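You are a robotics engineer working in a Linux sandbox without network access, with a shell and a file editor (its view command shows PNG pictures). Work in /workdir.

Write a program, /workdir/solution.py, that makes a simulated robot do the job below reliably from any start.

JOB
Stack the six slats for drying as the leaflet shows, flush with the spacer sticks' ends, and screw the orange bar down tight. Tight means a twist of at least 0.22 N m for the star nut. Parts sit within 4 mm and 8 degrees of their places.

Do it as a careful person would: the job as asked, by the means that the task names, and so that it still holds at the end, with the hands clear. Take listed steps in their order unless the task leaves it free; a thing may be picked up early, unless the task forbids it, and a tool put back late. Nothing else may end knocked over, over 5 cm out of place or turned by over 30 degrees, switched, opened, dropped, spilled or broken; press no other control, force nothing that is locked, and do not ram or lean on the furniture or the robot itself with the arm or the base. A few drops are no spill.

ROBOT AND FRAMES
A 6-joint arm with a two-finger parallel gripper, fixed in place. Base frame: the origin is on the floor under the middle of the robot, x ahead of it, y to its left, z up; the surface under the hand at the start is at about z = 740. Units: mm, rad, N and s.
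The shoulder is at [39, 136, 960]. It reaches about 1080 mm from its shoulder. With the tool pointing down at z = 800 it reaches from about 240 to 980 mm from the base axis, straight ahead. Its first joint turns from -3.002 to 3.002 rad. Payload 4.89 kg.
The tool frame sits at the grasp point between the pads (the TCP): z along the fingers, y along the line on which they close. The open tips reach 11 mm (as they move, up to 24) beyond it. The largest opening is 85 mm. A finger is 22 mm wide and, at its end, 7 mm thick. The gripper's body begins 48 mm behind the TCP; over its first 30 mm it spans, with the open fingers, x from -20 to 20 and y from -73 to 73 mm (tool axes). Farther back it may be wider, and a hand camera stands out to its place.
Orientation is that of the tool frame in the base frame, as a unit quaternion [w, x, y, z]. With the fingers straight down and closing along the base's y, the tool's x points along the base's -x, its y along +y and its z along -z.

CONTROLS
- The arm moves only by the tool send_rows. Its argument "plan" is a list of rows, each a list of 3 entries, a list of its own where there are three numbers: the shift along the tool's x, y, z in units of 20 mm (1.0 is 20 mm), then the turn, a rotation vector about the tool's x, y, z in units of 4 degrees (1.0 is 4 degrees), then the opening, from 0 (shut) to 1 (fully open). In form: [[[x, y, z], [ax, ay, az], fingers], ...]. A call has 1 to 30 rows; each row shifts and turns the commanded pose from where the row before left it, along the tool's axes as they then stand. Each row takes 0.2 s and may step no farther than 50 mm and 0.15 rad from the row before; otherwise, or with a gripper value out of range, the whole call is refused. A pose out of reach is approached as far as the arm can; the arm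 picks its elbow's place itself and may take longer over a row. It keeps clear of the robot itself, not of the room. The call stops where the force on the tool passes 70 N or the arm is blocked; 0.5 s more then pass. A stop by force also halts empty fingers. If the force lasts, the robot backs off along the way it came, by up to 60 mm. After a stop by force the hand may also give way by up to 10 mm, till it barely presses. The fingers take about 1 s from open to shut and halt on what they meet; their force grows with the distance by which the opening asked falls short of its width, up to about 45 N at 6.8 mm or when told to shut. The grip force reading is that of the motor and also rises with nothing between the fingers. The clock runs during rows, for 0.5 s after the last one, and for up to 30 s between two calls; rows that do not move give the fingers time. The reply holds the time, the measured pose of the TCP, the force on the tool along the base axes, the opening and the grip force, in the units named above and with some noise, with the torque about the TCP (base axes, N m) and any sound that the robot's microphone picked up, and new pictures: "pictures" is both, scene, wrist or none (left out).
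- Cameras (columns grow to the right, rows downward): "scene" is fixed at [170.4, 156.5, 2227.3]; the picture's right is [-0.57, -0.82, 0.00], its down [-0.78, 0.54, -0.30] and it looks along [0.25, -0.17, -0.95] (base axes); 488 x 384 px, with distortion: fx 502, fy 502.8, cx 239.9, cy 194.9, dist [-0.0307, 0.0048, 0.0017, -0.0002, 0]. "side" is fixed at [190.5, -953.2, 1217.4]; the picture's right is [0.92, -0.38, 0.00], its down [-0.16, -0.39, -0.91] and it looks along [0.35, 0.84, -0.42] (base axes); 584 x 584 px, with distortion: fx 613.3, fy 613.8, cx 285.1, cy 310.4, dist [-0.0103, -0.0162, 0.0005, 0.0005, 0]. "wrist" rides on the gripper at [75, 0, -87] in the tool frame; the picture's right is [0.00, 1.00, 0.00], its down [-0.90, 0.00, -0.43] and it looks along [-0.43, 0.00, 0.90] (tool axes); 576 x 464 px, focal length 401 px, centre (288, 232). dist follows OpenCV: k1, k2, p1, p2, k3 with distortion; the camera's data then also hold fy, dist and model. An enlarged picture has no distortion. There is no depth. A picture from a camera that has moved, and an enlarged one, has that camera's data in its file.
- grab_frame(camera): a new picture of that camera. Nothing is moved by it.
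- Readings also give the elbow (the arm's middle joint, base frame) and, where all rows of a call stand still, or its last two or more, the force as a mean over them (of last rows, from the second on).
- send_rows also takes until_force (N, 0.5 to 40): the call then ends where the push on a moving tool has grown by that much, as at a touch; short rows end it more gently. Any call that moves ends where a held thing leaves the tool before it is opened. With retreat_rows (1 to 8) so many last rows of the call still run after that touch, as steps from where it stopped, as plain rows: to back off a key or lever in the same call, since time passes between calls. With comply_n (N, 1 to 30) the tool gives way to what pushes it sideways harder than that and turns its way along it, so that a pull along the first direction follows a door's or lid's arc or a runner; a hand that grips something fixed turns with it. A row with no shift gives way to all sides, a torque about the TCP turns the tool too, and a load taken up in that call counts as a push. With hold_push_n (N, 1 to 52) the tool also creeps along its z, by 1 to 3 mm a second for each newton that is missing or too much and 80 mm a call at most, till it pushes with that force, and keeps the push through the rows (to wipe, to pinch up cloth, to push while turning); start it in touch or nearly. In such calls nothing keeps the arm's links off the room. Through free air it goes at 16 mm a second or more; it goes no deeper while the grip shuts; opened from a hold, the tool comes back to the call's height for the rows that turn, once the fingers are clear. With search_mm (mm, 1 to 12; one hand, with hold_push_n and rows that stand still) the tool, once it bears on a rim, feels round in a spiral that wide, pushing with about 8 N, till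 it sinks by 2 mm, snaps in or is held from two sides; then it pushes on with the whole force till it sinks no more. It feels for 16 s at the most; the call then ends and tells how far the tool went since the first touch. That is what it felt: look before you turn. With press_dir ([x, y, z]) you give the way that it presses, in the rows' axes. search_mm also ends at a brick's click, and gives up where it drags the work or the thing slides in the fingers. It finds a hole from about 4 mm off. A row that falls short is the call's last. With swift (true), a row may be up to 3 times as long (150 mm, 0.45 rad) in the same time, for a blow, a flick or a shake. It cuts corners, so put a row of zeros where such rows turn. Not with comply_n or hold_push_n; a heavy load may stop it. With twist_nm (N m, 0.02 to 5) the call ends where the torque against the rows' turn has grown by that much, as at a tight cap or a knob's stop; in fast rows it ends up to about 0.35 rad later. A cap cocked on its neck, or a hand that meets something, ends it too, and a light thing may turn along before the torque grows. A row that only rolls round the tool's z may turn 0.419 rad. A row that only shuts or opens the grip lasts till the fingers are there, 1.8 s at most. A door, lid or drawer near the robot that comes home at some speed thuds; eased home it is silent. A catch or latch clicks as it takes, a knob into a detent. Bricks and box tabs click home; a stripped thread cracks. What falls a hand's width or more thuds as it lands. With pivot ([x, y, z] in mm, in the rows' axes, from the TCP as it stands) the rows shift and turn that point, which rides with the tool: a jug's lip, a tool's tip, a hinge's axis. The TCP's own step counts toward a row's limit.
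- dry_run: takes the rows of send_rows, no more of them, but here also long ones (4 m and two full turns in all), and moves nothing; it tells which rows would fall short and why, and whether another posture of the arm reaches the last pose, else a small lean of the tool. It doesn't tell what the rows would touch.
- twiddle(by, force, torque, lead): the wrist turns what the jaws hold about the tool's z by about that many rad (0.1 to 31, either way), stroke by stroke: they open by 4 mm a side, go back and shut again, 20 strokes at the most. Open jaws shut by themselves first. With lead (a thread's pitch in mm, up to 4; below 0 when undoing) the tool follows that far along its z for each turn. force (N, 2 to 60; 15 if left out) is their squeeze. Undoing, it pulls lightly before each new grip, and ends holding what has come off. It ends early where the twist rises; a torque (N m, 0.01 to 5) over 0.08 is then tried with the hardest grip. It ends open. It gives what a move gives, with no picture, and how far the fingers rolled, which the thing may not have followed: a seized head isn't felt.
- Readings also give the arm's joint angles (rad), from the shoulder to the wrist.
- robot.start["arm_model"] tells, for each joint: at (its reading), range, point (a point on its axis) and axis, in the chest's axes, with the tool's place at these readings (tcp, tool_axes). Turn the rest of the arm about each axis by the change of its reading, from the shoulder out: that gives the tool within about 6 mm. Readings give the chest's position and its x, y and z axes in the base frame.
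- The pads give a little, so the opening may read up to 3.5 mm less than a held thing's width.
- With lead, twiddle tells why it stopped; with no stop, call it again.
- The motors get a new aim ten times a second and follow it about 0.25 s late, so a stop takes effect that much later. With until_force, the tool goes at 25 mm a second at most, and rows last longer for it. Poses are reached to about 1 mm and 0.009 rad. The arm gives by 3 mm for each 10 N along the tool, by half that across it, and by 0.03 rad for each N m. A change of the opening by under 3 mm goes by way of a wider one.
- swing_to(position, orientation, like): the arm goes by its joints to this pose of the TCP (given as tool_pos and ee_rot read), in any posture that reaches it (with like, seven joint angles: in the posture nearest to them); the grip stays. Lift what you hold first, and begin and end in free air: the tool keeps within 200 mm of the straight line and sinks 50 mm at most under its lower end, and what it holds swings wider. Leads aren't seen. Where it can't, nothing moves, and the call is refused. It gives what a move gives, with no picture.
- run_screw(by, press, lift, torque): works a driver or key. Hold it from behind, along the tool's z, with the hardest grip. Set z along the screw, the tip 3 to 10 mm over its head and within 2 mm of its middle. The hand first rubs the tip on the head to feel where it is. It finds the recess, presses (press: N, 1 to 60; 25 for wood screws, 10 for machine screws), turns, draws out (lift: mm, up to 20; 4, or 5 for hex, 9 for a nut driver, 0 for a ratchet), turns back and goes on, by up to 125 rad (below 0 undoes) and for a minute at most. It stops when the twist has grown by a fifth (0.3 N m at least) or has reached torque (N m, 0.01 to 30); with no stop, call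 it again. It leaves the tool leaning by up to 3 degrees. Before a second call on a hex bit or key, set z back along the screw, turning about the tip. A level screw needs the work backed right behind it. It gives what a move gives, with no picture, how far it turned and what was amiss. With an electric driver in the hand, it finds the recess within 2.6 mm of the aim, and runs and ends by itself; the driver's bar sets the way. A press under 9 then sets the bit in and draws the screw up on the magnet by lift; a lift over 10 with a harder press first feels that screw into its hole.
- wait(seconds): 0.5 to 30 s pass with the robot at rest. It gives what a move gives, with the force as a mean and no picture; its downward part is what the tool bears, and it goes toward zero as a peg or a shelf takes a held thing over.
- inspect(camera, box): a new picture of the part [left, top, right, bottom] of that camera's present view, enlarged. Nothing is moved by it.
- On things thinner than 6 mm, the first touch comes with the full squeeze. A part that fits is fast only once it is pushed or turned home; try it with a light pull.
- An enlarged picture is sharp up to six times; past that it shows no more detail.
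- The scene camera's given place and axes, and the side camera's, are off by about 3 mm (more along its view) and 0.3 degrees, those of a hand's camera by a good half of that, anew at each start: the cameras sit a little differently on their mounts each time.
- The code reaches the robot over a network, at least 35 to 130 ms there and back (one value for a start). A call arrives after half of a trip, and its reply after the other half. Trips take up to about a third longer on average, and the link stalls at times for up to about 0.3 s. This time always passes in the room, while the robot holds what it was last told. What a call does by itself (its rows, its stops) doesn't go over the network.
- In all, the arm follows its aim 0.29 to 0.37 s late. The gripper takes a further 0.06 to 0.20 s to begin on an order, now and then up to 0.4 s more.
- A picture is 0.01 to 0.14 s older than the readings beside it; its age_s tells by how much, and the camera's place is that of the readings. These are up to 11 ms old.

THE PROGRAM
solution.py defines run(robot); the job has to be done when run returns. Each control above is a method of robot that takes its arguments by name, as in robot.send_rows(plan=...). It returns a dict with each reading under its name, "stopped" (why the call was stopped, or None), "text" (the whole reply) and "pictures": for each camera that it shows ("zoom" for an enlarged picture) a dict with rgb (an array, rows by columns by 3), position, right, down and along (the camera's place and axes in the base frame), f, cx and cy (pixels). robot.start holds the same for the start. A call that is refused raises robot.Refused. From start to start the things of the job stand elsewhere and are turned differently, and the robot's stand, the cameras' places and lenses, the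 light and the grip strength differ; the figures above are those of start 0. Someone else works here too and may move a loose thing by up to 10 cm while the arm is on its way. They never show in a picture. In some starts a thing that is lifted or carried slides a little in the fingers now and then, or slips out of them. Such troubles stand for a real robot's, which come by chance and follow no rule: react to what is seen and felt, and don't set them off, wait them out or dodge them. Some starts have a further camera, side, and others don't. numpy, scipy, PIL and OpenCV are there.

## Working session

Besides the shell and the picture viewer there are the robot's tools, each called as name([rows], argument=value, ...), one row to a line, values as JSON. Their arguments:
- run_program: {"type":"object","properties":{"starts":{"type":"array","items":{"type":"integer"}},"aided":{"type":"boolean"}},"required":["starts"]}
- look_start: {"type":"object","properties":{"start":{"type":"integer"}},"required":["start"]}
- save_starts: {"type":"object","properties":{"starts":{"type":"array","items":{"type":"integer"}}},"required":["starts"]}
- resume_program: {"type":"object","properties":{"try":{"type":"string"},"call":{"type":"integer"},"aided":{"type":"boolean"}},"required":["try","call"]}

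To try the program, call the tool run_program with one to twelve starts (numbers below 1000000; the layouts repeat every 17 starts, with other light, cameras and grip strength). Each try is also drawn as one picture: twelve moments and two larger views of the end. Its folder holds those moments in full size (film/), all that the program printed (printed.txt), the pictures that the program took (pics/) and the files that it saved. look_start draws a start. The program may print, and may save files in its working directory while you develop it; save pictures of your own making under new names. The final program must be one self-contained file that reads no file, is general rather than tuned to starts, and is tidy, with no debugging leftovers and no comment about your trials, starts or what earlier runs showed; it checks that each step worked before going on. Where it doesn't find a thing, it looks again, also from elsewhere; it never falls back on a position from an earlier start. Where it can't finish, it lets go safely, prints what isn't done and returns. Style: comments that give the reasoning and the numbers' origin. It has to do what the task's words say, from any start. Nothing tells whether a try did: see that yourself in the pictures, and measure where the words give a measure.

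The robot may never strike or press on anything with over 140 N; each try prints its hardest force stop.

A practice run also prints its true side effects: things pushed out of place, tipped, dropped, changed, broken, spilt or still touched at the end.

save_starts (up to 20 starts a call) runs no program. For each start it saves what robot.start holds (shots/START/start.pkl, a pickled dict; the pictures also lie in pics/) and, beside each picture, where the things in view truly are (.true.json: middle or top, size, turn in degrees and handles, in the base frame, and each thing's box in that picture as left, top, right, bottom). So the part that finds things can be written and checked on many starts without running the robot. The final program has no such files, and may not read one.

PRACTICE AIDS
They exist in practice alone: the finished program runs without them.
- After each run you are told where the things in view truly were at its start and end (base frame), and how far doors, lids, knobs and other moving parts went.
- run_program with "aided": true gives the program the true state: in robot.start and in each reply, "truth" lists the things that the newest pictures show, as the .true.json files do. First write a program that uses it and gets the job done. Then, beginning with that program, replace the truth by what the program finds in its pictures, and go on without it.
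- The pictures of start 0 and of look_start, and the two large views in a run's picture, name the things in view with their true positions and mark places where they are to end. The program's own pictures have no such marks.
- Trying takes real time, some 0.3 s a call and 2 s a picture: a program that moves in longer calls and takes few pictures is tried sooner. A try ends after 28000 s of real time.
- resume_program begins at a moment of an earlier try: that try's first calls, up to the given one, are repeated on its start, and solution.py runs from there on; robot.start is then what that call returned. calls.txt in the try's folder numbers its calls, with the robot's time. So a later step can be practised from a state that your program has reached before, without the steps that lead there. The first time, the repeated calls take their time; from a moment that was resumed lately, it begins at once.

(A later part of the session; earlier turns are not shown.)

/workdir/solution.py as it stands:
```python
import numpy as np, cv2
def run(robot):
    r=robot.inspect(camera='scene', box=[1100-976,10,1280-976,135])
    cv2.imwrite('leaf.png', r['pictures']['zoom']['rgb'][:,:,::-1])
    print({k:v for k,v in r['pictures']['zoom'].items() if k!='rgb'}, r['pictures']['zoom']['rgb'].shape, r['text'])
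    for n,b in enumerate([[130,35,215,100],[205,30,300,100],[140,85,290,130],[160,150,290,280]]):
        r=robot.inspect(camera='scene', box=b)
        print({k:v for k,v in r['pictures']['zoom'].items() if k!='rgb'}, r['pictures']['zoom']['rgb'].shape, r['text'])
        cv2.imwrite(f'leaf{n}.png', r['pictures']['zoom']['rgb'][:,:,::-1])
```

View /workdir/dev/a.png

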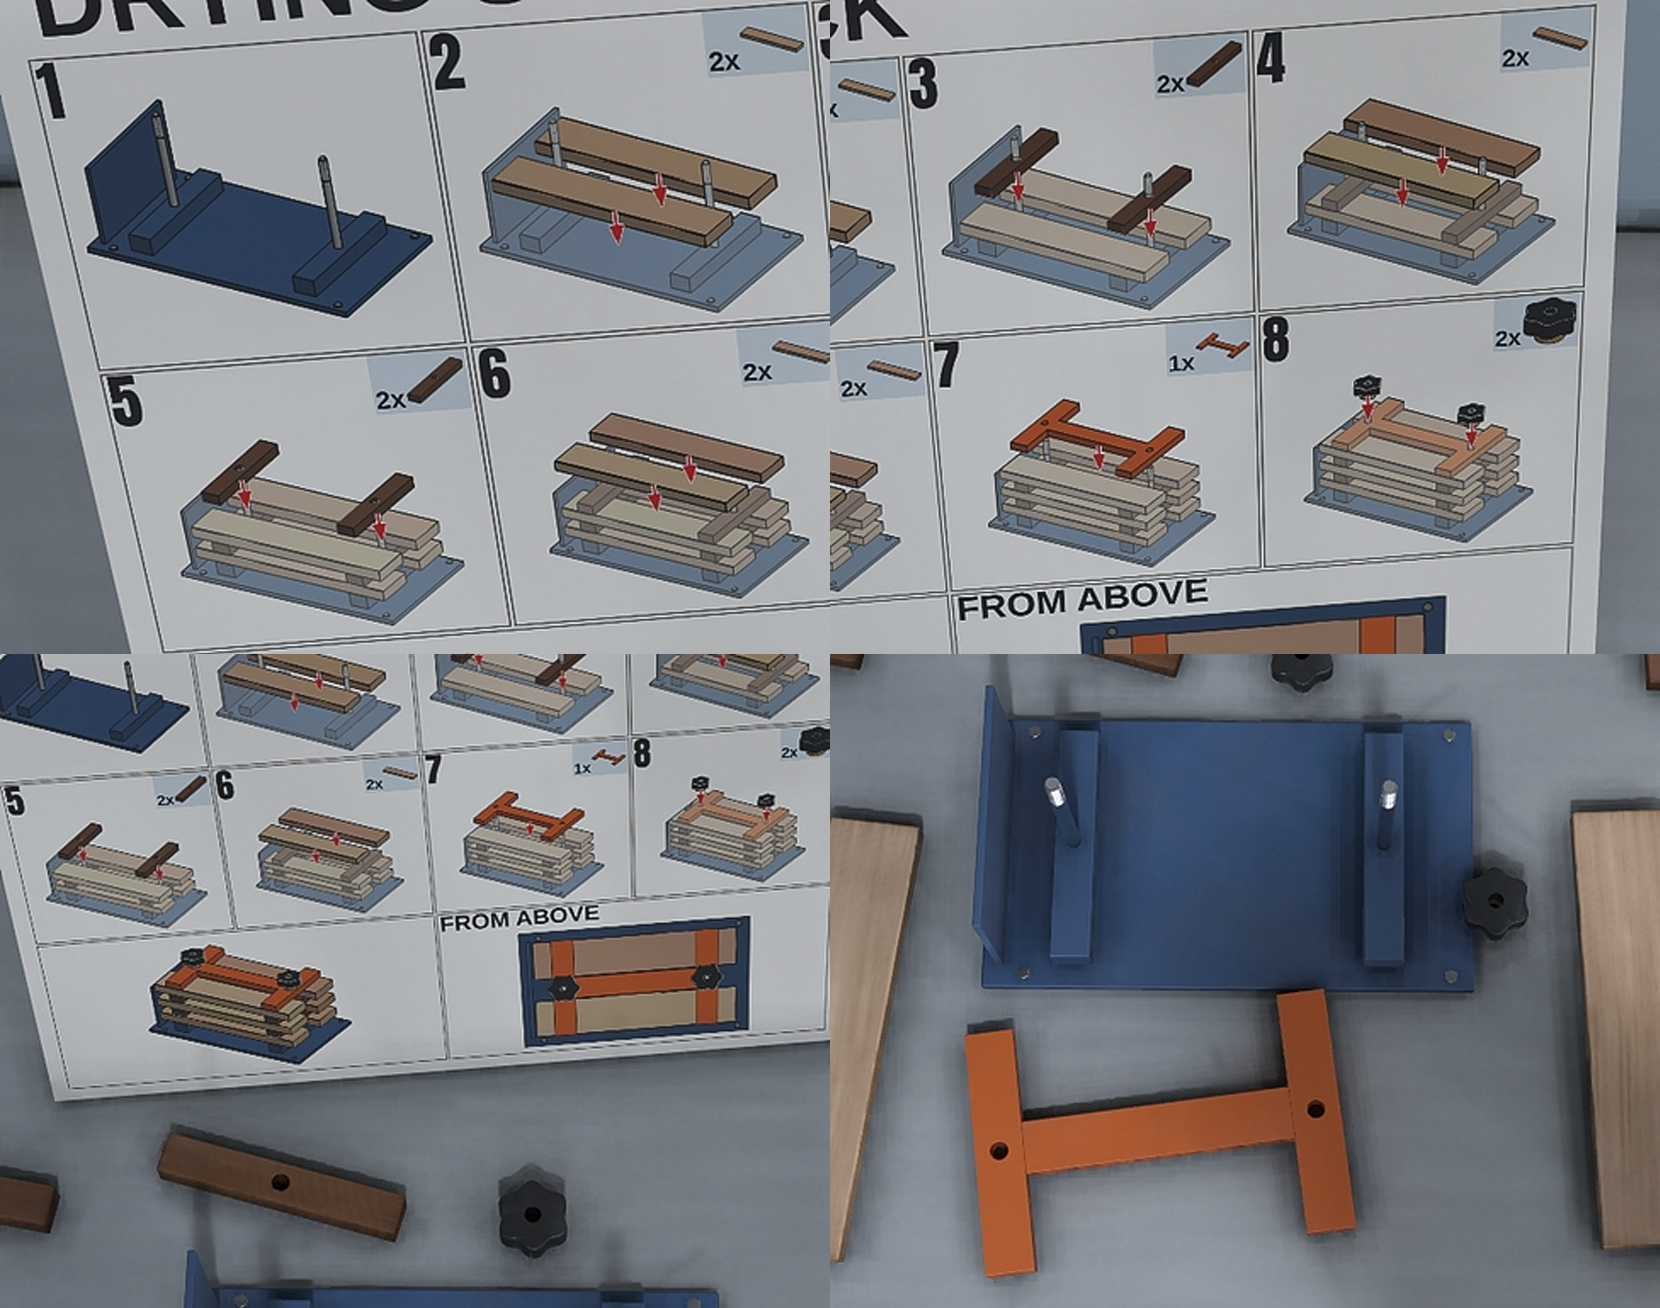

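look_start(start=2)

```text
t: 0.0
tool_pos: [216.5, -385.9, 1099.3]
ee_rot: [0.0, 0.0, 1.0, 0.0]
wrist_force: [0.1, -0.2, 0.0]
ft_torque: [0.03, -0.03, 0.01]
width: 85.3
grasp_force: 0.0
joint angles: [-1.513, -0.229, 0.0, 1.883, 1.655, 1.571, -1.513]
elbow: [60.5, 96.0, 1375.8]
chest position: [-0.2, 0.0, 960.1]
chest axes: [[1.0, 0.0, 0.0], [0.0, 1.0, 0.0], [0.0, 0.0, 1.0]]
pictures: runs/003_start2/pics/000_scene.png, runs/003_start2/pics/000_wrist.png, runs/003_start2/pics/000_side.png
```

View /workdir/runs/002_start2/film.png

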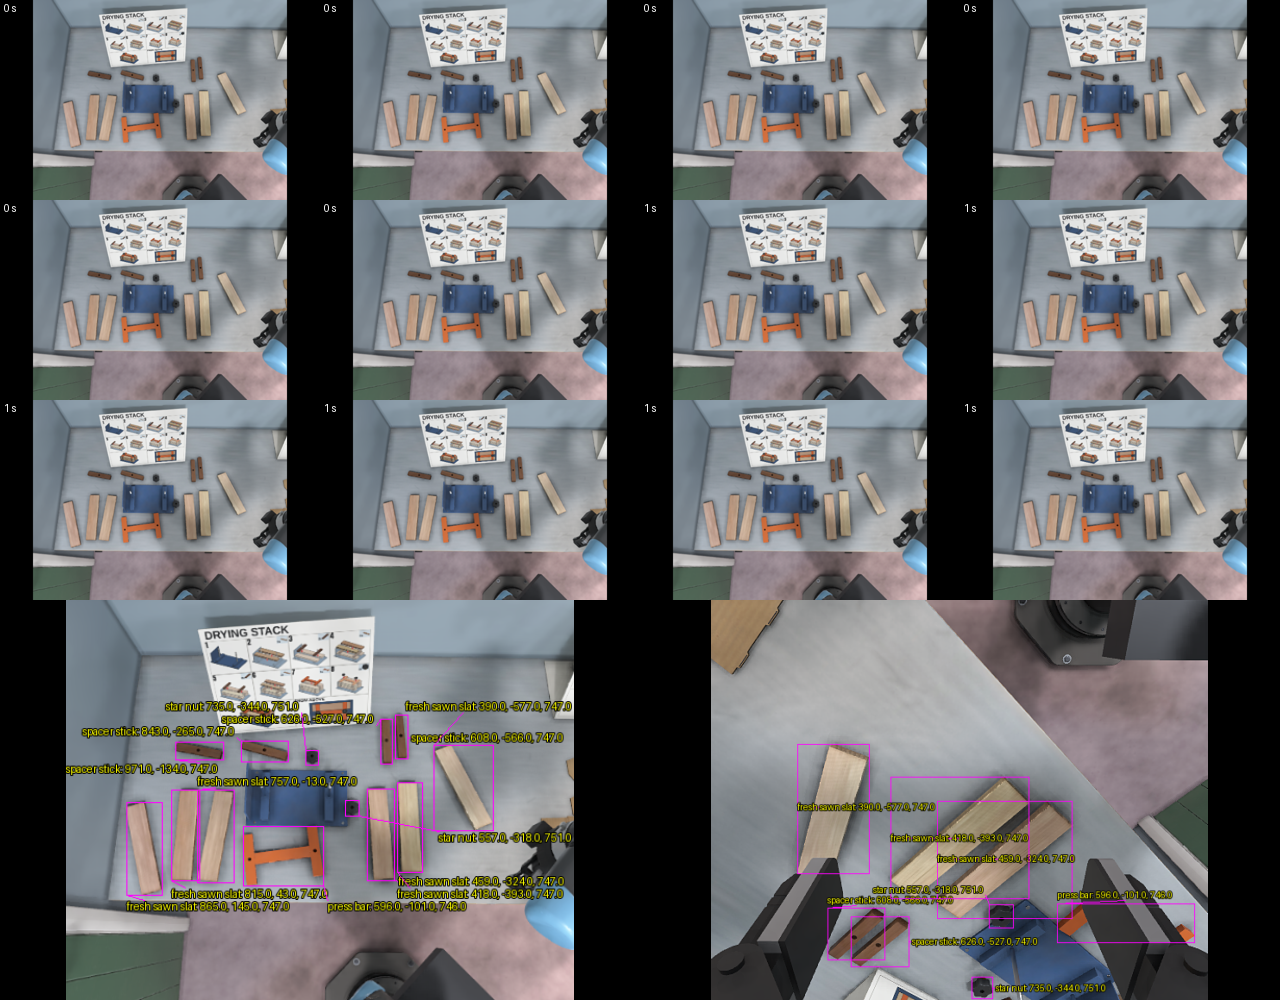

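```bash
cd /workdir; cat > dev/lib.py <<'E'
import numpy as np, cv2, pickle
from scipy.spatial.transform import Rotation as Rot
def quatR(q): return Rot.from_quat([q[1],q[2],q[3],q[0]]).as_matrix()
def Rquat(R):
    q=Rot.from_matrix(R).as_quat(); return [float(q[3]),float(q[0]),float(q[1]),float(q[2])]
def down(yaw,pitch=0):
    # yaw: direction of the tool's -x
    c,s=np.cos(yaw),np.sin(yaw)
    R=np.array([[-c,-s,0],[-s,c,0],[0,0,-1.]])
    return R@Rot.from_rotvec([0,pitch,0]).as_matrix()
def ray(p,u,v):
    x=(u-p['cx'])/p['f']; y=(v-p['cy'])/p.get('fy',p['f'])
    if 'dist' in p:
        x,y=cv2.undistortPoints(np.array([[[x,y]]],float),np.eye(3),np.array(p['dist'],float))[0,0]
    return np.array(p['right'])*x+np.array(p['down'])*y+np.array(p['along'])
def onz(p,u,v,z):
    d=ray(p,u,v); o=np.array(p['position']); return o+d*(z-o[2])/d[2]
def proj(p,X):
    d=np.atleast_2d(X)-np.array(p['position']); z=d@p['along']
    return np.c_[d@p['right']/z*p['f']+p['cx'], d@p['down']/z*p.get('fy',p['f'])+p['cy']]
class Arm:
    def __init__(s,robot):
        s.r=robot; s.last=robot.start; s.p=np.array(s.last['tool_pos']); s.R=quatR(s.last['ee_rot']); s.g=1.0
    def sync(s):
        s.p=np.array(s.last['tool_pos']); s.R=quatR(s.last['ee_rot'])
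    def rows(s,p,R,step=45,g=None):
        if g is not None: s.g=g
        d=np.array(p)-s.p; rv=Rot.from_matrix(s.R.T@R).as_rotvec()
        n=int(max(1,np.ceil(np.linalg.norm(d)/step),np.ceil(np.linalg.norm(rv)/0.14)))
        out=[]
        for i in range(n):
            out.append([(s.R.T@d/n/20).tolist(),(rv/n/np.radians(4)).tolist(),s.g])
            s.R=s.R@Rot.from_rotvec(rv/n).as_matrix()
        s.p=np.array(p,float)
        return out
    def go(s,p,R=None,step=45,g=None,still=0,**k):
        rows=s.rows(p,s.R if R is None else R,step,g)+[[[0,0,0],[0,0,0],s.g]]*still
        while rows:
            kk=dict(k)
            if len(rows)>30: kk.pop('pictures',None)
            s.last=s.r.send_rows(plan=rows[:30],**kk); rows=rows[30:]
            if s.last['stopped']: print('STOP',s.last['stopped']); s.sync(); break
        return s.last
    def err(s):
        return np.round(np.array(s.last['tool_pos'])-s.p,1), np.round(Rot.from_matrix(quatR(s.last['ee_rot'])@s.R.T).as_rotvec(),4)
E
python3 - <<'E'
import sys; sys.path.insert(0,'/workdir/dev')
from lib import *
import json
p=json.load(open('/workdir/runs/002_start2/pics/005_zoom.json'))
for n,(u,v,z) in dict(rodL=(1075,843,760),rodR=(1385,845,760),c1=(983,987,746),c2=(1473,990,746),c3=(1472,720,746),h1=(998,1151,752),h2=(1316,1109,752)).items():
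    print(n,onz(p,(u-830)/1.7,(v-654)/1.7,z))
p=json.load(open('/workdir/runs/002_start2/pics/004_zoom.json'))
for z in (770,790,810): print(onz(p,635/1.7,(980-654)/1.7,z))
E
```

```text
rodL [ 733.39369328 -179.26893247  760.        ]
rodR [ 612.69496561 -298.68985335  760.        ]
c1 [713.17536996 -89.62949587 746.        ]
c2 [ 523.73580819 -277.23752456  746.        ]
c3 [ 632.38432637 -389.09439781  746.        ]
h1 [640.15364406 -34.7833008  752.        ]
h2 [ 537.05755972 -169.96680002  752.        ]
[ 777.95266299 -474.23079841  770.        ]
[ 771.14163395 -466.3364546   790.        ]
[ 764.33060492 -458.44211079  810.        ]
```

```bash
cd /workdir; cat > dev/e1.py <<'E'
def run(robot):
    a=Arm(robot); C=np.array([673,-239.]); yaw=np.radians(-45.3)
    ex=np.array([np.cos(yaw),np.sin(yaw)]); ey=np.array([-ex[1],ex[0]])
    S=[]
    def shot(tag,r=None):
        r=r or a.last
        p=r['pictures'].get('wrist') or r['pictures']['zoom']
        S.append(dict(tag=tag,pic=p,pos=a.last['tool_pos'],q=a.last['ee_rot'],cp=a.p.copy(),cR=a.R.copy()))
        print(tag,a.err(),a.last['t'],a.last['joint angles'])
    def at(x,y,z,dy=0,pitch=0): return a.go([*(C+ex*x+ey*y),z],down(yaw+np.radians(dy),np.radians(pitch)),still=2,pictures='wrist')
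    at(-60,0,1000); shot('a'); print(a.last['text'])
    at(0,0,950); shot('b')
    at(0,0,950,90); shot('c')
    at(0,0,950,-90); shot('d')
    at(0,0,950,0); shot('e')
    at(-150,0,870,0); shot('f')
    at(-200,0,830,0,-20); shot('g')
    at(-200,0,830,0,20); shot('g2')
    at(0,-50,1000,0); shot('h')
    shot('hz',robot.inspect(camera='wrist',box=[150,200,430,430]))
    at(40,-90,950,0); shot('i')
    for k,b in enumerate([[190,250,390,410],[140,300,340,460]]):
        shot('iz%d'%k,robot.inspect(camera='wrist',box=b))
    at(-80,-230,850,90); shot('j')
    pickle.dump(S,open('S.pkl','wb'))
    for s in S: cv2.imwrite('w_%s.png'%s['tag'],s['pic']['rgb'][:,:,::-1])
E
cat dev/lib.py dev/e1.py > solution.py
```

```text
(no output)
```

run_program(starts=[2], aided=true)

```text
start 2: the program ran to its end; ended at 32 s after 14 calls; force stops 0; side effects: none; picture: runs/004_start2/film.png
truly, at the start (base frame, mm): fresh sawn slat middle [757.0, -13.0, 747.0], turned -52.0 degrees; fresh sawn slat middle [459.0, -324.0, 747.0], turned -42.0 degrees; spacer stick middle [971.0, -134.0, 747.0], turned -146.0 degrees; spacer stick middle [608.0, -566.0, 747.0], turned -43.0 degrees; fresh sawn slat middle [815.0, 43.0, 747.0], turned -45.0 degrees; fresh sawn slat middle [418.0, -393.0, 747.0], turned -45.0 degrees; spacer stick middle [843.0, -265.0, 747.0], turned 29.0 degrees; spacer stick middle [626.0, -527.0, 747.0], turned 136.0 degrees; fresh sawn slat middle [865.0, 145.0, 747.0], turned 152.0 degrees; fresh sawn slat middle [390.0, -577.0, 747.0], turned -22.0 degrees; press bar middle [596.0, -101.0, 746.0], turned -127.0 degrees; star nut middle [735.0, -344.0, 751.0], turned 137.0 degrees; star nut middle [557.0, -318.0, 751.0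], turned 77.0 degrees
truly, at the end (base frame, mm): fresh sawn slat middle [757.0, -13.0, 747.0], turned -52.0 degrees; fresh sawn slat middle [459.0, -324.0, 747.0], turned -42.0 degrees; spacer stick middle [971.0, -134.0, 747.0], turned -146.0 degrees; spacer stick middle [608.0, -566.0, 747.0], turned -43.0 degrees; fresh sawn slat middle [815.0, 43.0, 747.0], turned -45.0 degrees; fresh sawn slat middle [418.0, -393.0, 747.0], turned -45.0 degrees; spacer stick middle [843.0, -265.0, 747.0], turned 29.0 degrees; spacer stick middle [626.0, -527.0, 747.0], turned 136.0 degrees; fresh sawn slat middle [865.0, 145.0, 747.0], turned 152.0 degrees; fresh sawn slat middle [390.0, -577.0, 747.0], turned -22.0 degrees; press bar middle [596.0, -101.0, 746.0], turned -127.0 degrees; star nut middle [735.0, -344.0, 751.0], turned 137.0 degrees; star nut middle [557.0, -318.0, 751.0], turned 77.0 degrees
a (array([-0.7,  1.1, -0.7]), array([ 0.0037, -0.0015,  0.0003])) 3.4 [-0.555, 0.279, 0.0, 1.621, 1.899, 1.567, 0.234]
t: 3.4
tool_pos: [630.1, -195.3, 999.3]
ee_rot: [0.0, 0.385, 0.923, 0.002]
wrist_force: [0.4, 0.5, -0.6]
mean force: [0.91, 0.3, 0.09]
ft_torque: [0.0, 0.04, 0.0]
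width: 85.3
grasp_force: 0.1
joint angles: [-0.555, 0.279, 0.0, 1.621, 1.899, 1.567, 0.234]
elbow: [163.6, -53.8, 1368.9]
joints allow a turn about the tool's z of: [2.793, -3.142]
chest position: [-0.2, 0.0, 960.1]
chest axes: [[1.0, 0.0, 0.0], [0.0, 1.0, 0.0], [0.0, 0.0, 1.0]]
b (array([-0.2, -0.4, -1.1]), array([0.    , 0.    , 0.0003])) 5.0 [-0.578, 0.445, 0.0, 1.525, 1.97, 1.571, 0.213]
c (array([-0.1, -0.3,  0.2]), array([ 0.0019,  0.0008, -0.0024])) 8.6 [-0.578, 0.445, 0.0, 1.522, 1.965, 1.569, -1.358]
d (array([0.3, 0. , 0.2]), array([-0.0008,  0.0019, -0.0024])) 14.4 [-0.576, 0.445, 0.0, 1.52, 1.965, 1.573, 1.789]
e (array([0.1, 0.1, 0.4]), array([-0.0008, -0.0018, -0.0016])) 18.0 [-0.576, 0.443, 0.0, 1.525, 1.97, 1.571, 0.216]
f (array([-0.4, -0.3,  1. ]), array([-0.0008, -0.0018, -0.0016])) 20.0 [-0.515, 0.264, 0.0, 2.025, 2.29, 1.571, 0.278]
g (array([-0. ,  0.1,  0. ]), array([-0.0043, -0.0001, -0.0026])) 21.8 [-0.417, 0.267, 0.0, 2.379, 2.976, 1.698, 0.354]
g2 (array([0.7, 0.4, 0.4]), array([-0.0017,  0.0001,  0.0008])) 23.9 [-0.529, 0.37, 0.0, 1.944, 1.977, 1.484, 0.246]
h (array([-0.6, -1.1,  0.8]), array([-0.0018,  0.0008,  0.0003])) 26.4 [-0.656, 0.361, 0.0, 1.506, 1.868, 1.573, 0.134]
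hz (array([-0.6, -1.1,  0.8]), array([-0.0018,  0.0008,  0.0003])) 26.4 [-0.656, 0.361, 0.0, 1.506, 1.868, 1.573, 0.134]
i (array([-0.6, -1. ,  0.4]), array([-0.0018,  0.0008,  0.0003])) 28.1 [-0.724, 0.461, 0.0, 1.497, 1.958, 1.573, 0.066]
iz0 (array([-0.6, -1. ,  0.4]), array([-0.0018,  0.0008,  0.0003])) 28.1 [-0.724, 0.461, 0.0, 1.497, 1.958, 1.573, 0.066]
iz1 (array([-0.6, -1. ,  0.4]), array([-0.0018,  0.0008,  0.0003])) 28.1 [-0.724, 0.461, 0.0, 1.497, 1.958, 1.573, 0.066]
j (array([-0.3,  1.7,  0.6]), array([-0.0029, -0.0034, -0.0024])) 32.0 [-0.976, 0.293, 0.0, 2.054, 2.349, 1.571, -1.754]
```

```bash
cd /workdir; cat > dev/sheet.py <<'E'
import sys,cv2,numpy as np,os
# sheet.py out cols width files...
out,cols,w=sys.argv[1],int(sys.argv[2]),int(sys.argv[3])
ims=[]
for f in sys.argv[4:]:
    im=cv2.imread(f); im=cv2.resize(im,(w,int(w*im.shape[0]/im.shape[1])),interpolation=cv2.INTER_AREA if w<im.shape[1] else cv2.INTER_CUBIC)
    cv2.putText(im,os.path.basename(f)[:-4],(3,14),0,0.5,(0,255,255),1); ims.append(im)
h=max(i.shape[0] for i in ims)
ims=[np.pad(i,((0,h-i.shape[0]),(0,0),(0,0))) for i in ims]
while len(ims)%cols: ims.append(ims[0]*0)
cv2.imwrite(out,np.vstack([np.hstack(ims[k:k+cols]) for k in range(0,len(ims),cols)]))
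E
d=$(ls -d runs/* | tail -1); python3 dev/sheet.py dev/a.png 4 480 $d/w_*.png
```

```text
(no output)
```

View /workdir/dev/a.png

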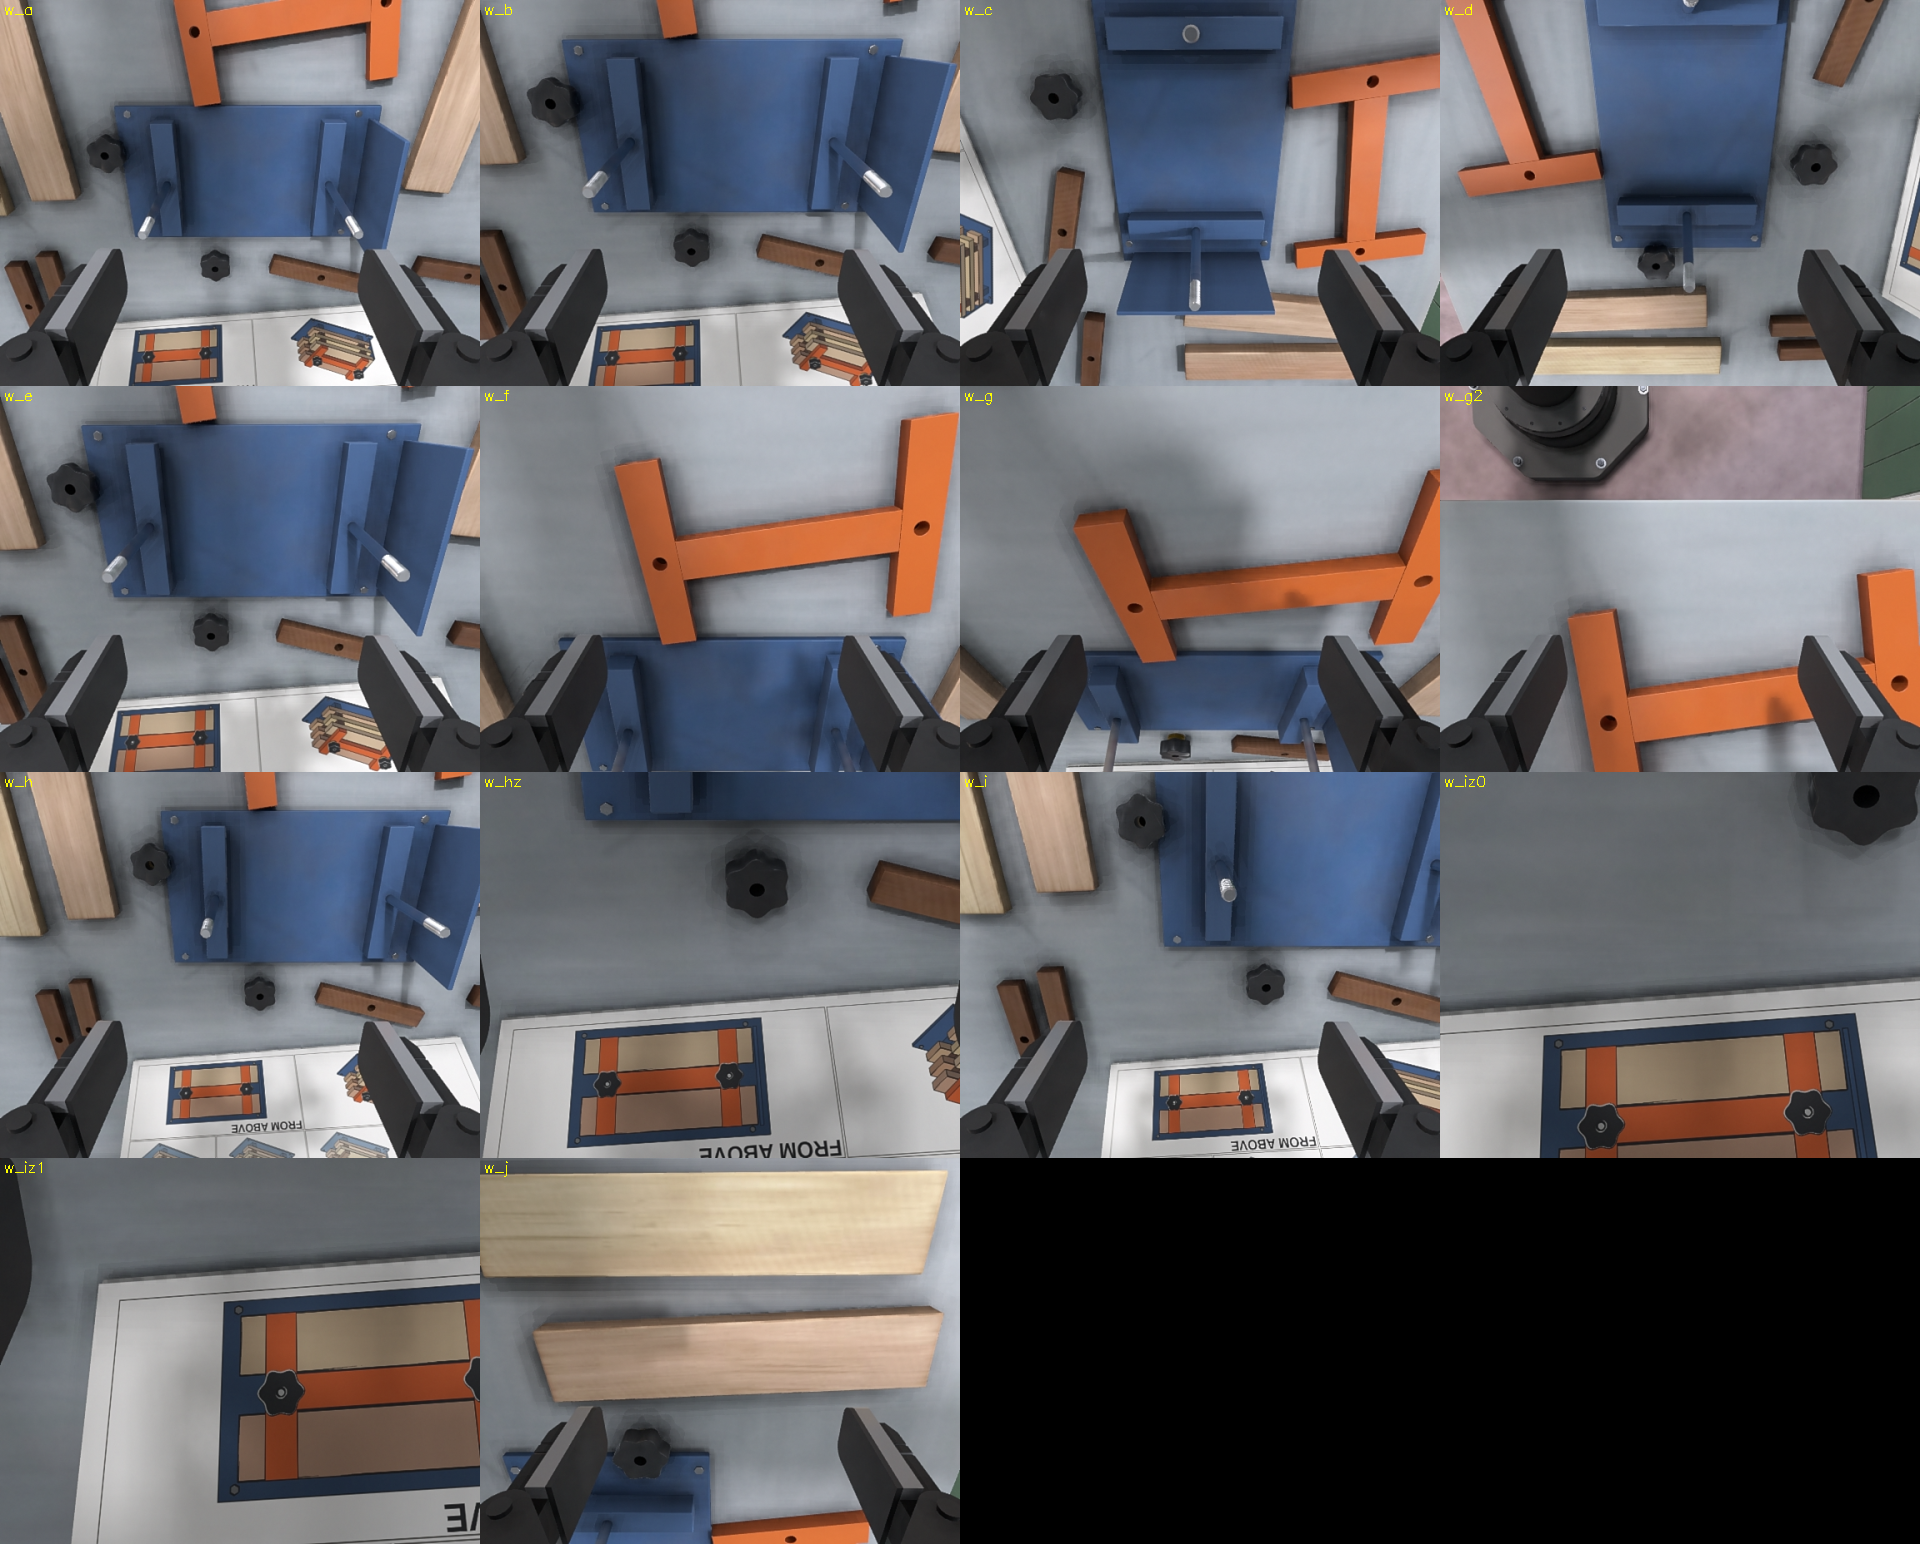

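```bash
cd /workdir; python3 - <<'E'
import cv2,numpy as np
d='runs/004_start2/'
def big(n,box,k):
    im=cv2.imread(d+f'w_{n}.png')[box[1]:box[3],box[0]:box[2]]
    return cv2.resize(im,None,fx=k,fy=k,interpolation=cv2.INTER_CUBIC)
cv2.imwrite('dev/a.png',big('b',(40,20,576,330),3))
cv2.imwrite('dev/b.png',np.hstack([big('c',(150,0,420,400),3),big('d',(150,0,420,400),3)]))
E
```

```text
(no output)
```

View /workdir/dev/a.png

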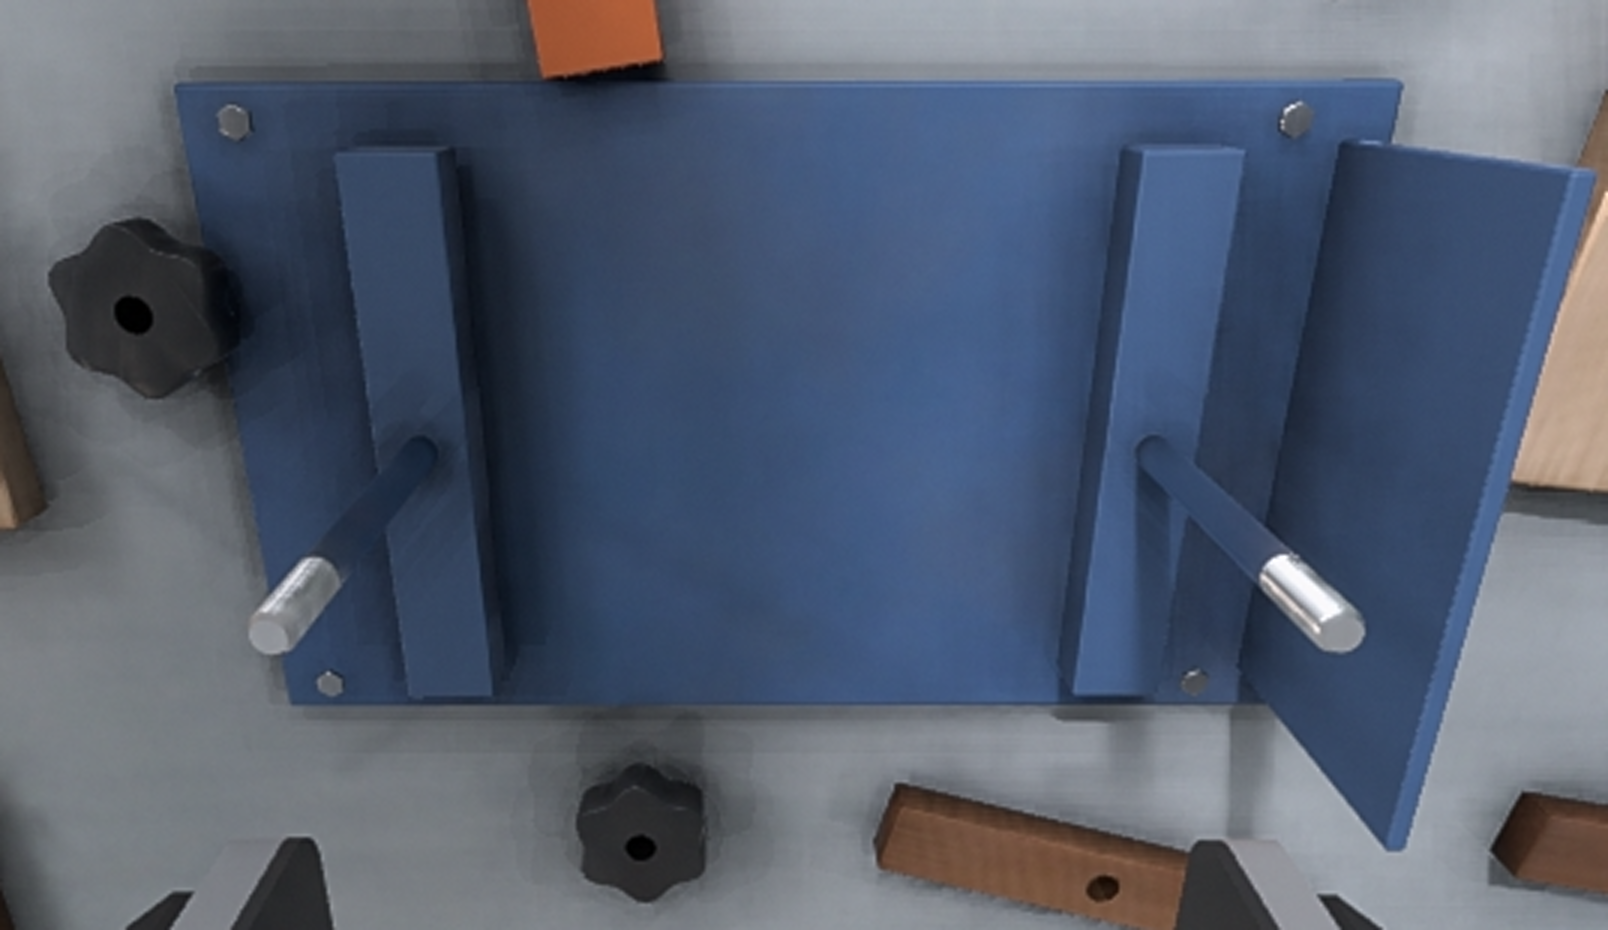

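View /workdir/dev/b.png

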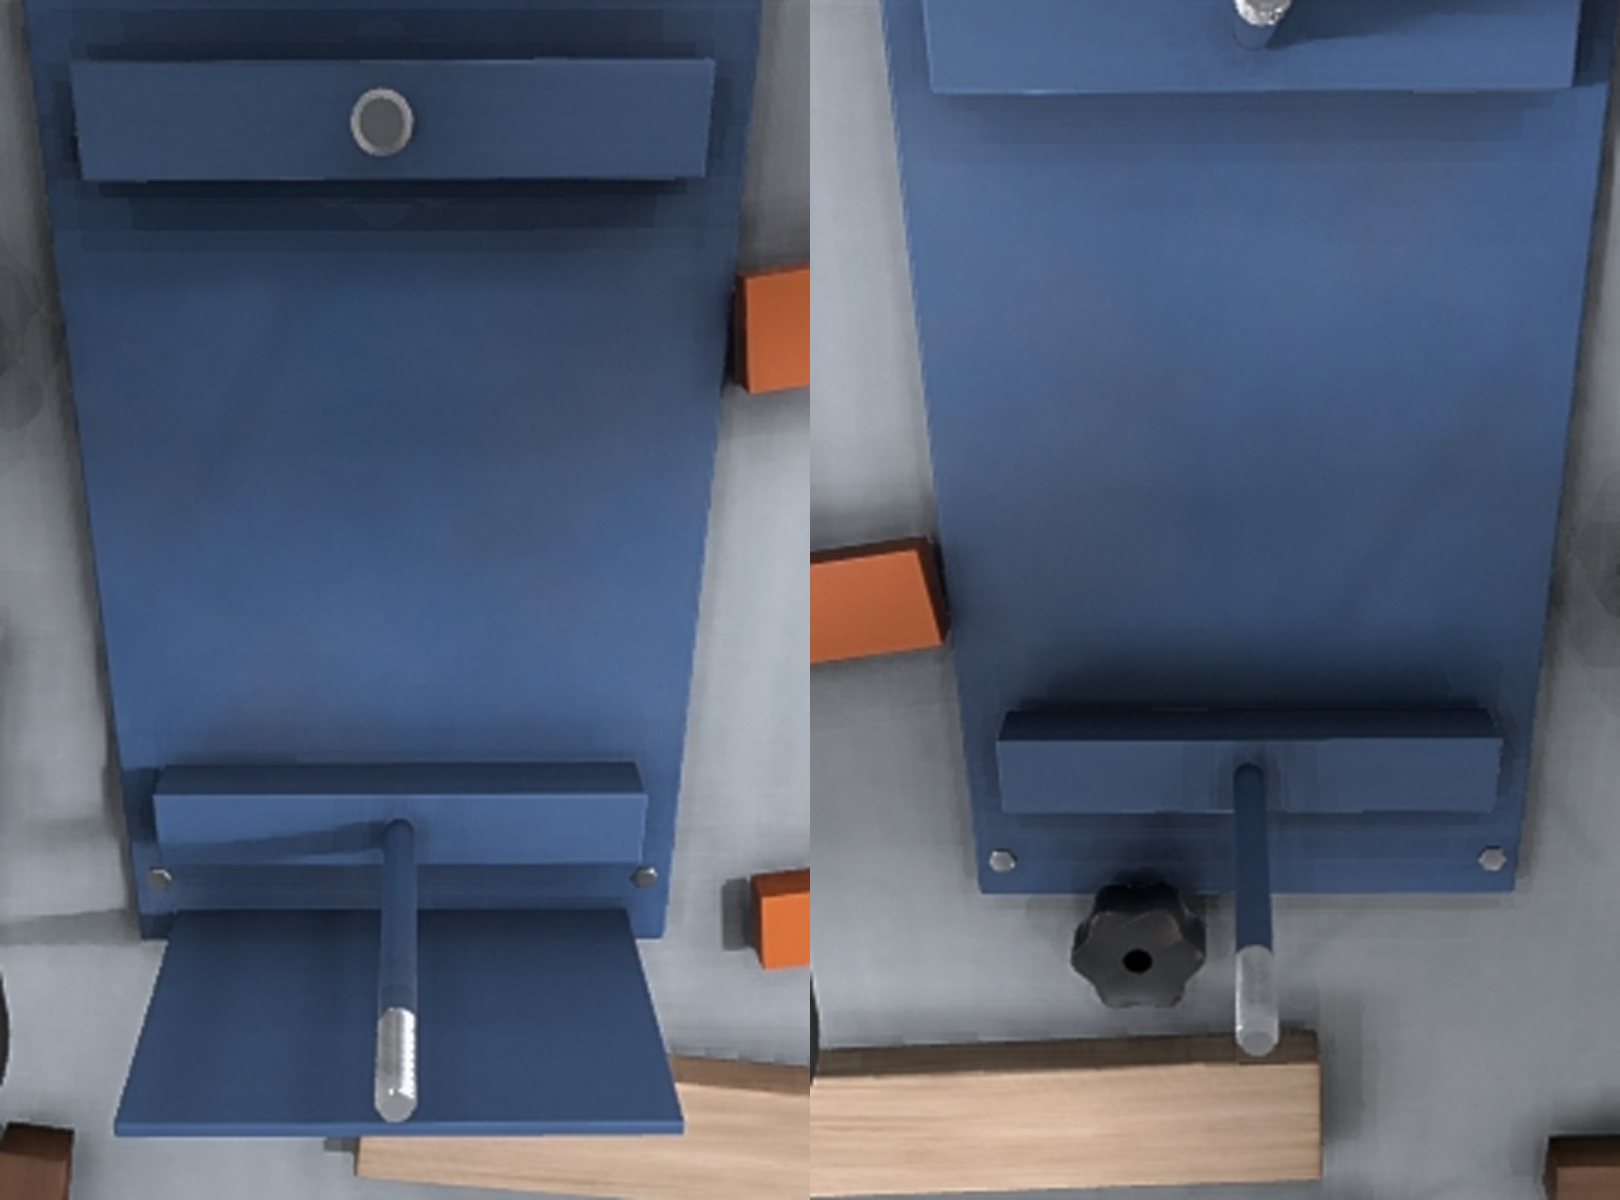

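```bash
cd /workdir; cat > dev/tri.py <<'E'
import sys; sys.path.insert(0,'/workdir/dev')
from lib import *
from scipy.optimize import least_squares
S={s['tag']:s for s in pickle.load(open('/workdir/runs/004_start2/S.pkl','rb'))}
for t,s in S.items():
    p=s['pic']; R=quatR(s['q']); print(t,np.round(R.T@(p['position']-np.array(s['pos'])),2),np.round(R.T@p['along'],4),np.round(R.T@p['right'],4),p['f'],p['cx'],p['cy'],p['age_s'])
names=dict(x=673,y=-239,yaw=np.radians(44.7),pu0=-133,pu1=133,pv=76,pz=746,rod=85,rz=870,bw=11,bv=65,bz=760,w0=125,w1=130,wv=65,wz=840,ou0=-120,ou1=110,ov=66,oz=749,c0=0,c1=0,c2=0,c3=0,c4=0,c5=0)
obs=[]
def add(tag,off,L):
    for e,u,v in L: obs.append((tag,e,(u+.5)/3-.5+off[0],(v+.5)/3-.5+off[1]))
add('b',(40,20),[('pu0,pv,pz',177,86),('pu1,pv,pz',1402,80),('pu0,-pv,pz',291,704),('-rod-bw,bv,bz',336,153),('-rod+bw,bv,bz',440,153),('-rod-bw,-bv,bz',409,695),('-rod+bw,-bv,bz',492,695),('rod-bw,bv,bz',1140,153),('rod+bw,bv,bz',1243,152),('rod-bw,-bv,bz',1075,694),('w0,wv,wz',1572,172),('w1,wv,wz',1594,174),('w0,-wv,wz',1388,849),('w1,-wv,wz',1405,849),('-rod,0,rz',268,634),('rod,0,rz',1342,631),('ou0,ov,oz',232,121),('ou1,ov,oz',1296,120),('ou0,-ov,oz',330,684),('ou1,-ov,oz',1195,682)])
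add('c',(150,0),[('-rod-bw,-bv,bz',72,60),('-rod-bw,bv,bz',714,58),('-rod+bw,-bv,bz',84,180),('-rod+bw,bv,bz',705,177),('-rod,0,rz',382,122),('rod,0,rz',396,1104),('rod-bw,-bv,bz',154,795),('rod-bw,bv,bz',647,794),('rod+bw,-bv,bz',159,863),('rod+bw,bv,bz',643,862),('pu1,-pv,pz',141,939),('pu1,pv,pz',663,938),('w0,-wv,wz',117,1124),('w0,wv,wz',682,1122),('w1,-wv,wz',116,1135),('w1,wv,wz',683,1133),('ou1,-ov,oz',159,878),('ou1,ov,oz',645,877)])
add('d',(150-270,0),[('rod-bw,bv,bz',932,91),('rod-bw,-bv,bz',1570,88),('-rod+bw,bv,bz',999,741),('-rod+bw,-bv,bz',1501,739),('-rod-bw,bv,bz',1003,812),('-rod-bw,-bv,bz',1496,810),('pu0,pv,pz',981,892),('pu0,-pv,pz',1514,890),('-rod,0,rz',1257,1040),('ou0,ov,oz',1001,860),('ou0,-ov,oz',1492,859)])
def res(x):
    d=dict(zip(names,x)); r=[]
    for tag,e,u,v in obs:
        L=np.array(eval(e,{},d),float); X=np.r_[d['x'],d['y'],0]+Rot.from_rotvec([0,0,d['yaw']]).apply(L)
        p=dict(S[tag]['pic']); M=np.c_[p['right'],p['down'],p['along']]
        p['position']=p['position']+M@x[-6:-3]; M=M@Rot.from_rotvec(x[-3:]).as_matrix(); p['right'],p['down'],p['along']=M.T
        r+=list(proj(p,X)[0]-[u,v])
    return np.r_[np.array(r)/0.4,x[-6:-3]/2,x[-3:]/0.004]
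o=least_squares(res,list(names.values()))
sd=np.sqrt(np.diag(np.linalg.inv(o.jac.T@o.jac)))
for n,v,s in zip(names,o.x,sd): print(n,round(v,4),round(s,4))
print(np.round(o.fun*.4,1))
E
python3 dev/tri.py
```

```text
a [ 74.87  -0.27 -85.89] [-4.299e-01 -2.000e-04  9.028e-01] [7.e-04 1.e+00 7.e-04] 400.6 288.0 232.0 0.034
b [ 75.38  -0.51 -85.8 ] [-0.4301  0.001   0.9028] [ 1.0e-04  1.0e+00 -1.1e-03] 400.6 288.0 232.0 0.038
c [ 75.45  -0.28 -85.66] [-4.316e-01  8.000e-04  9.020e-01] [ 1.200e-03  9.999e-01 -3.000e-04] 400.6 288.0 232.0 0.039
d [ 75.01   0.28 -85.64] [-4.305e-01  7.000e-04  9.026e-01] [ 5.000e-04  9.999e-01 -5.000e-04] 400.6 288.0 232.0 0.053
e [ 74.87  -0.23 -85.64] [-4.306e-01  1.000e-04  9.026e-01] [-1.e-04  1.e+00 -1.e-04] 400.6 288.0 232.0 0.054
f [ 75.22  -0.3  -85.84] [-4.307e-01  3.000e-04  9.025e-01] [-6.e-04  1.e+00 -5.e-04] 400.6 288.0 232.0 0.05
g [ 75.44  -0.1  -86.22] [-0.4302  0.0019  0.9027] [-3.0e-04  1.0e+00 -2.3e-03] 400.6 288.0 232.0 0.046
g2 [ 74.53  -0.32 -86.04] [-0.4307  0.001   0.9025] [ 9.e-04  1.e+00 -7.e-04] 400.6 288.0 232.0 0.042
h [ 75.03  -0.25 -85.86] [-4.290e-01  3.000e-04  9.033e-01] [ 6.e-04  1.e+00 -1.e-04] 400.6 288.0 232.0 0.049
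hz [ 75.1   -0.18 -85.86] [-4.292e-01  3.000e-04  9.032e-01] [ 6.e-04  1.e+00 -1.e-04] 808.2 284.0 64.6 0.033
i [ 7.482e+01 -3.000e-02 -8.586e+01] [-4.288e-01  7.000e-04  9.034e-01] [ 7.e-04  1.e+00 -3.e-04] 400.6 288.0 232.0 0.028
iz0 [ 7.482e+01 -3.000e-02 -8.586e+01] [-4.290e-01  5.000e-04  9.033e-01] [ 9.e-04  1.e+00 -2.e-04] 1153.8 282.2 -50.2 0.022
iz1 [ 7.482e+01 -3.000e-02 -8.576e+01] [-4.290e-01  5.000e-04  9.033e-01] [ 9.e-04  1.e+00 -2.e-04] 1153.8 426.2 -194.2 0.039
j [ 75.07  -0.11 -85.83] [-0.4299  0.0015  0.9028] [ 7.0e-04  1.0e+00 -1.5e-03] 400.6 288.0 232.0 0.04
x 682.1715 0.2378
y -237.0994 0.0878
yaw 0.7827 0.004
pu0 -134.0916 3.377
pu1 134.6715 3.3988
pv 77.4473 1.9456
pz 744.5578 7.5864
rod 84.5305 2.1178
rz 863.1577 4.7571
bw 10.7027 0.2761
bv 64.3648 1.6118
bz 763.9783 7.0915
w0 122.6724 3.0989
w1 126.1205 3.1857
wv 65.082 1.6371
wz 829.7115 5.5513
ou0 -122.2679 3.0755
ou1 112.0691 2.8253
ov 70.0196 1.7591
oz 746.2381 7.5356
c0 -0.7336 0.358
c1 -0.5681 1.9362
c2 -0.2859 1.9828
c3 0.0003 0.0008
c4 -0.0012 0.0018
c5 -0.0004 0.0036
[-0.1 -0.6  0.1  0.4  0.5  0.2 -0.3  0.3 -0.9  0.2  0.4  0.3  0.7  0.3
  0.9 -0.4  0.7 -0.1 -0.9  0.2  0.2  0.4  0.1 -0.3 -0.3 -0.3 -0.4 -0.3
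  0.7  0.  -0.2  0.3  0.6  0.1 -0.1 -0.5 -0.2 -0.2  0.  -0.1 -0.4  0.7
  0.1  0.4  0.  -0.5 -0.4 -0.4 -0.2 -0.9 -0.1  0.4 -0.1 -0.2  0.  -0.5
  0.8  0.2 -0.7 -0.1  0.5  0.   0.1 -0.3 -0.6  0.1  0.5  0.1  0.3  0.1
 -0.3  0.1 -0.   0.2  0.1 -0.1  0.3  0.3  0.1  0.2 -0.9 -0.4  0.  -0.3
  0.1 -0.  -0.9  0.1 -0.1  0.1 -0.4  0.2 -0.  -0.1  0.3  0.4  0.   0.2
 -0.1 -0.1 -0.1  0.  -0.1 -0. ]
```

```bash
cd /workdir; python3 - <<'E'
import cv2,numpy as np
im=cv2.imread('runs/004_start2/w_hz.png')
# find blue plate corners
hsv=cv2.cvtColor(im,cv2.COLOR_BGR2HSV)
m=(hsv[...,1]>70).astype(np.uint8); m[:280]=0; m[:,400:]=0
m=cv2.morphologyEx(m,cv2.MORPH_CLOSE,np.ones((5,5)))
c=max(cv2.findContours(m,0,1)[0],key=cv2.contourArea)
q=cv2.approxPolyDP(c,6,True)[:,0].astype(np.float32); print(q)
s=q.sum(1); d=q[:,0]-q[:,1]
src=np.float32([q[s.argmin()],q[d.argmax()],q[s.argmax()],q[d.argmin()]])
k=5
dst=np.float32([[-135,-78],[135,-78],[135,78],[-135,78]])*k+np.float32([150,90])*k
o=cv2.warpPerspective(im,cv2.getPerspectiveTransform(src,dst),(300*k,180*k),flags=cv2.INTER_CUBIC)
o=cv2.convertScaleAbs(o,alpha=1.6)
for u in (-120,-85,0,85,120): cv2.line(o,((150+u)*k,0),((150+u)*k,180*k),(0,255,0),1)
for v in (-65,-15,15,65): cv2.line(o,(0,(90+v)*k),(300*k,(90+v)*k),(0,255,0),1)
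cv2.imwrite('dev/a.png',o)
E
```

```text
[[336. 296.]
 [116. 312.]
 [106. 450.]
 [347. 434.]]
```

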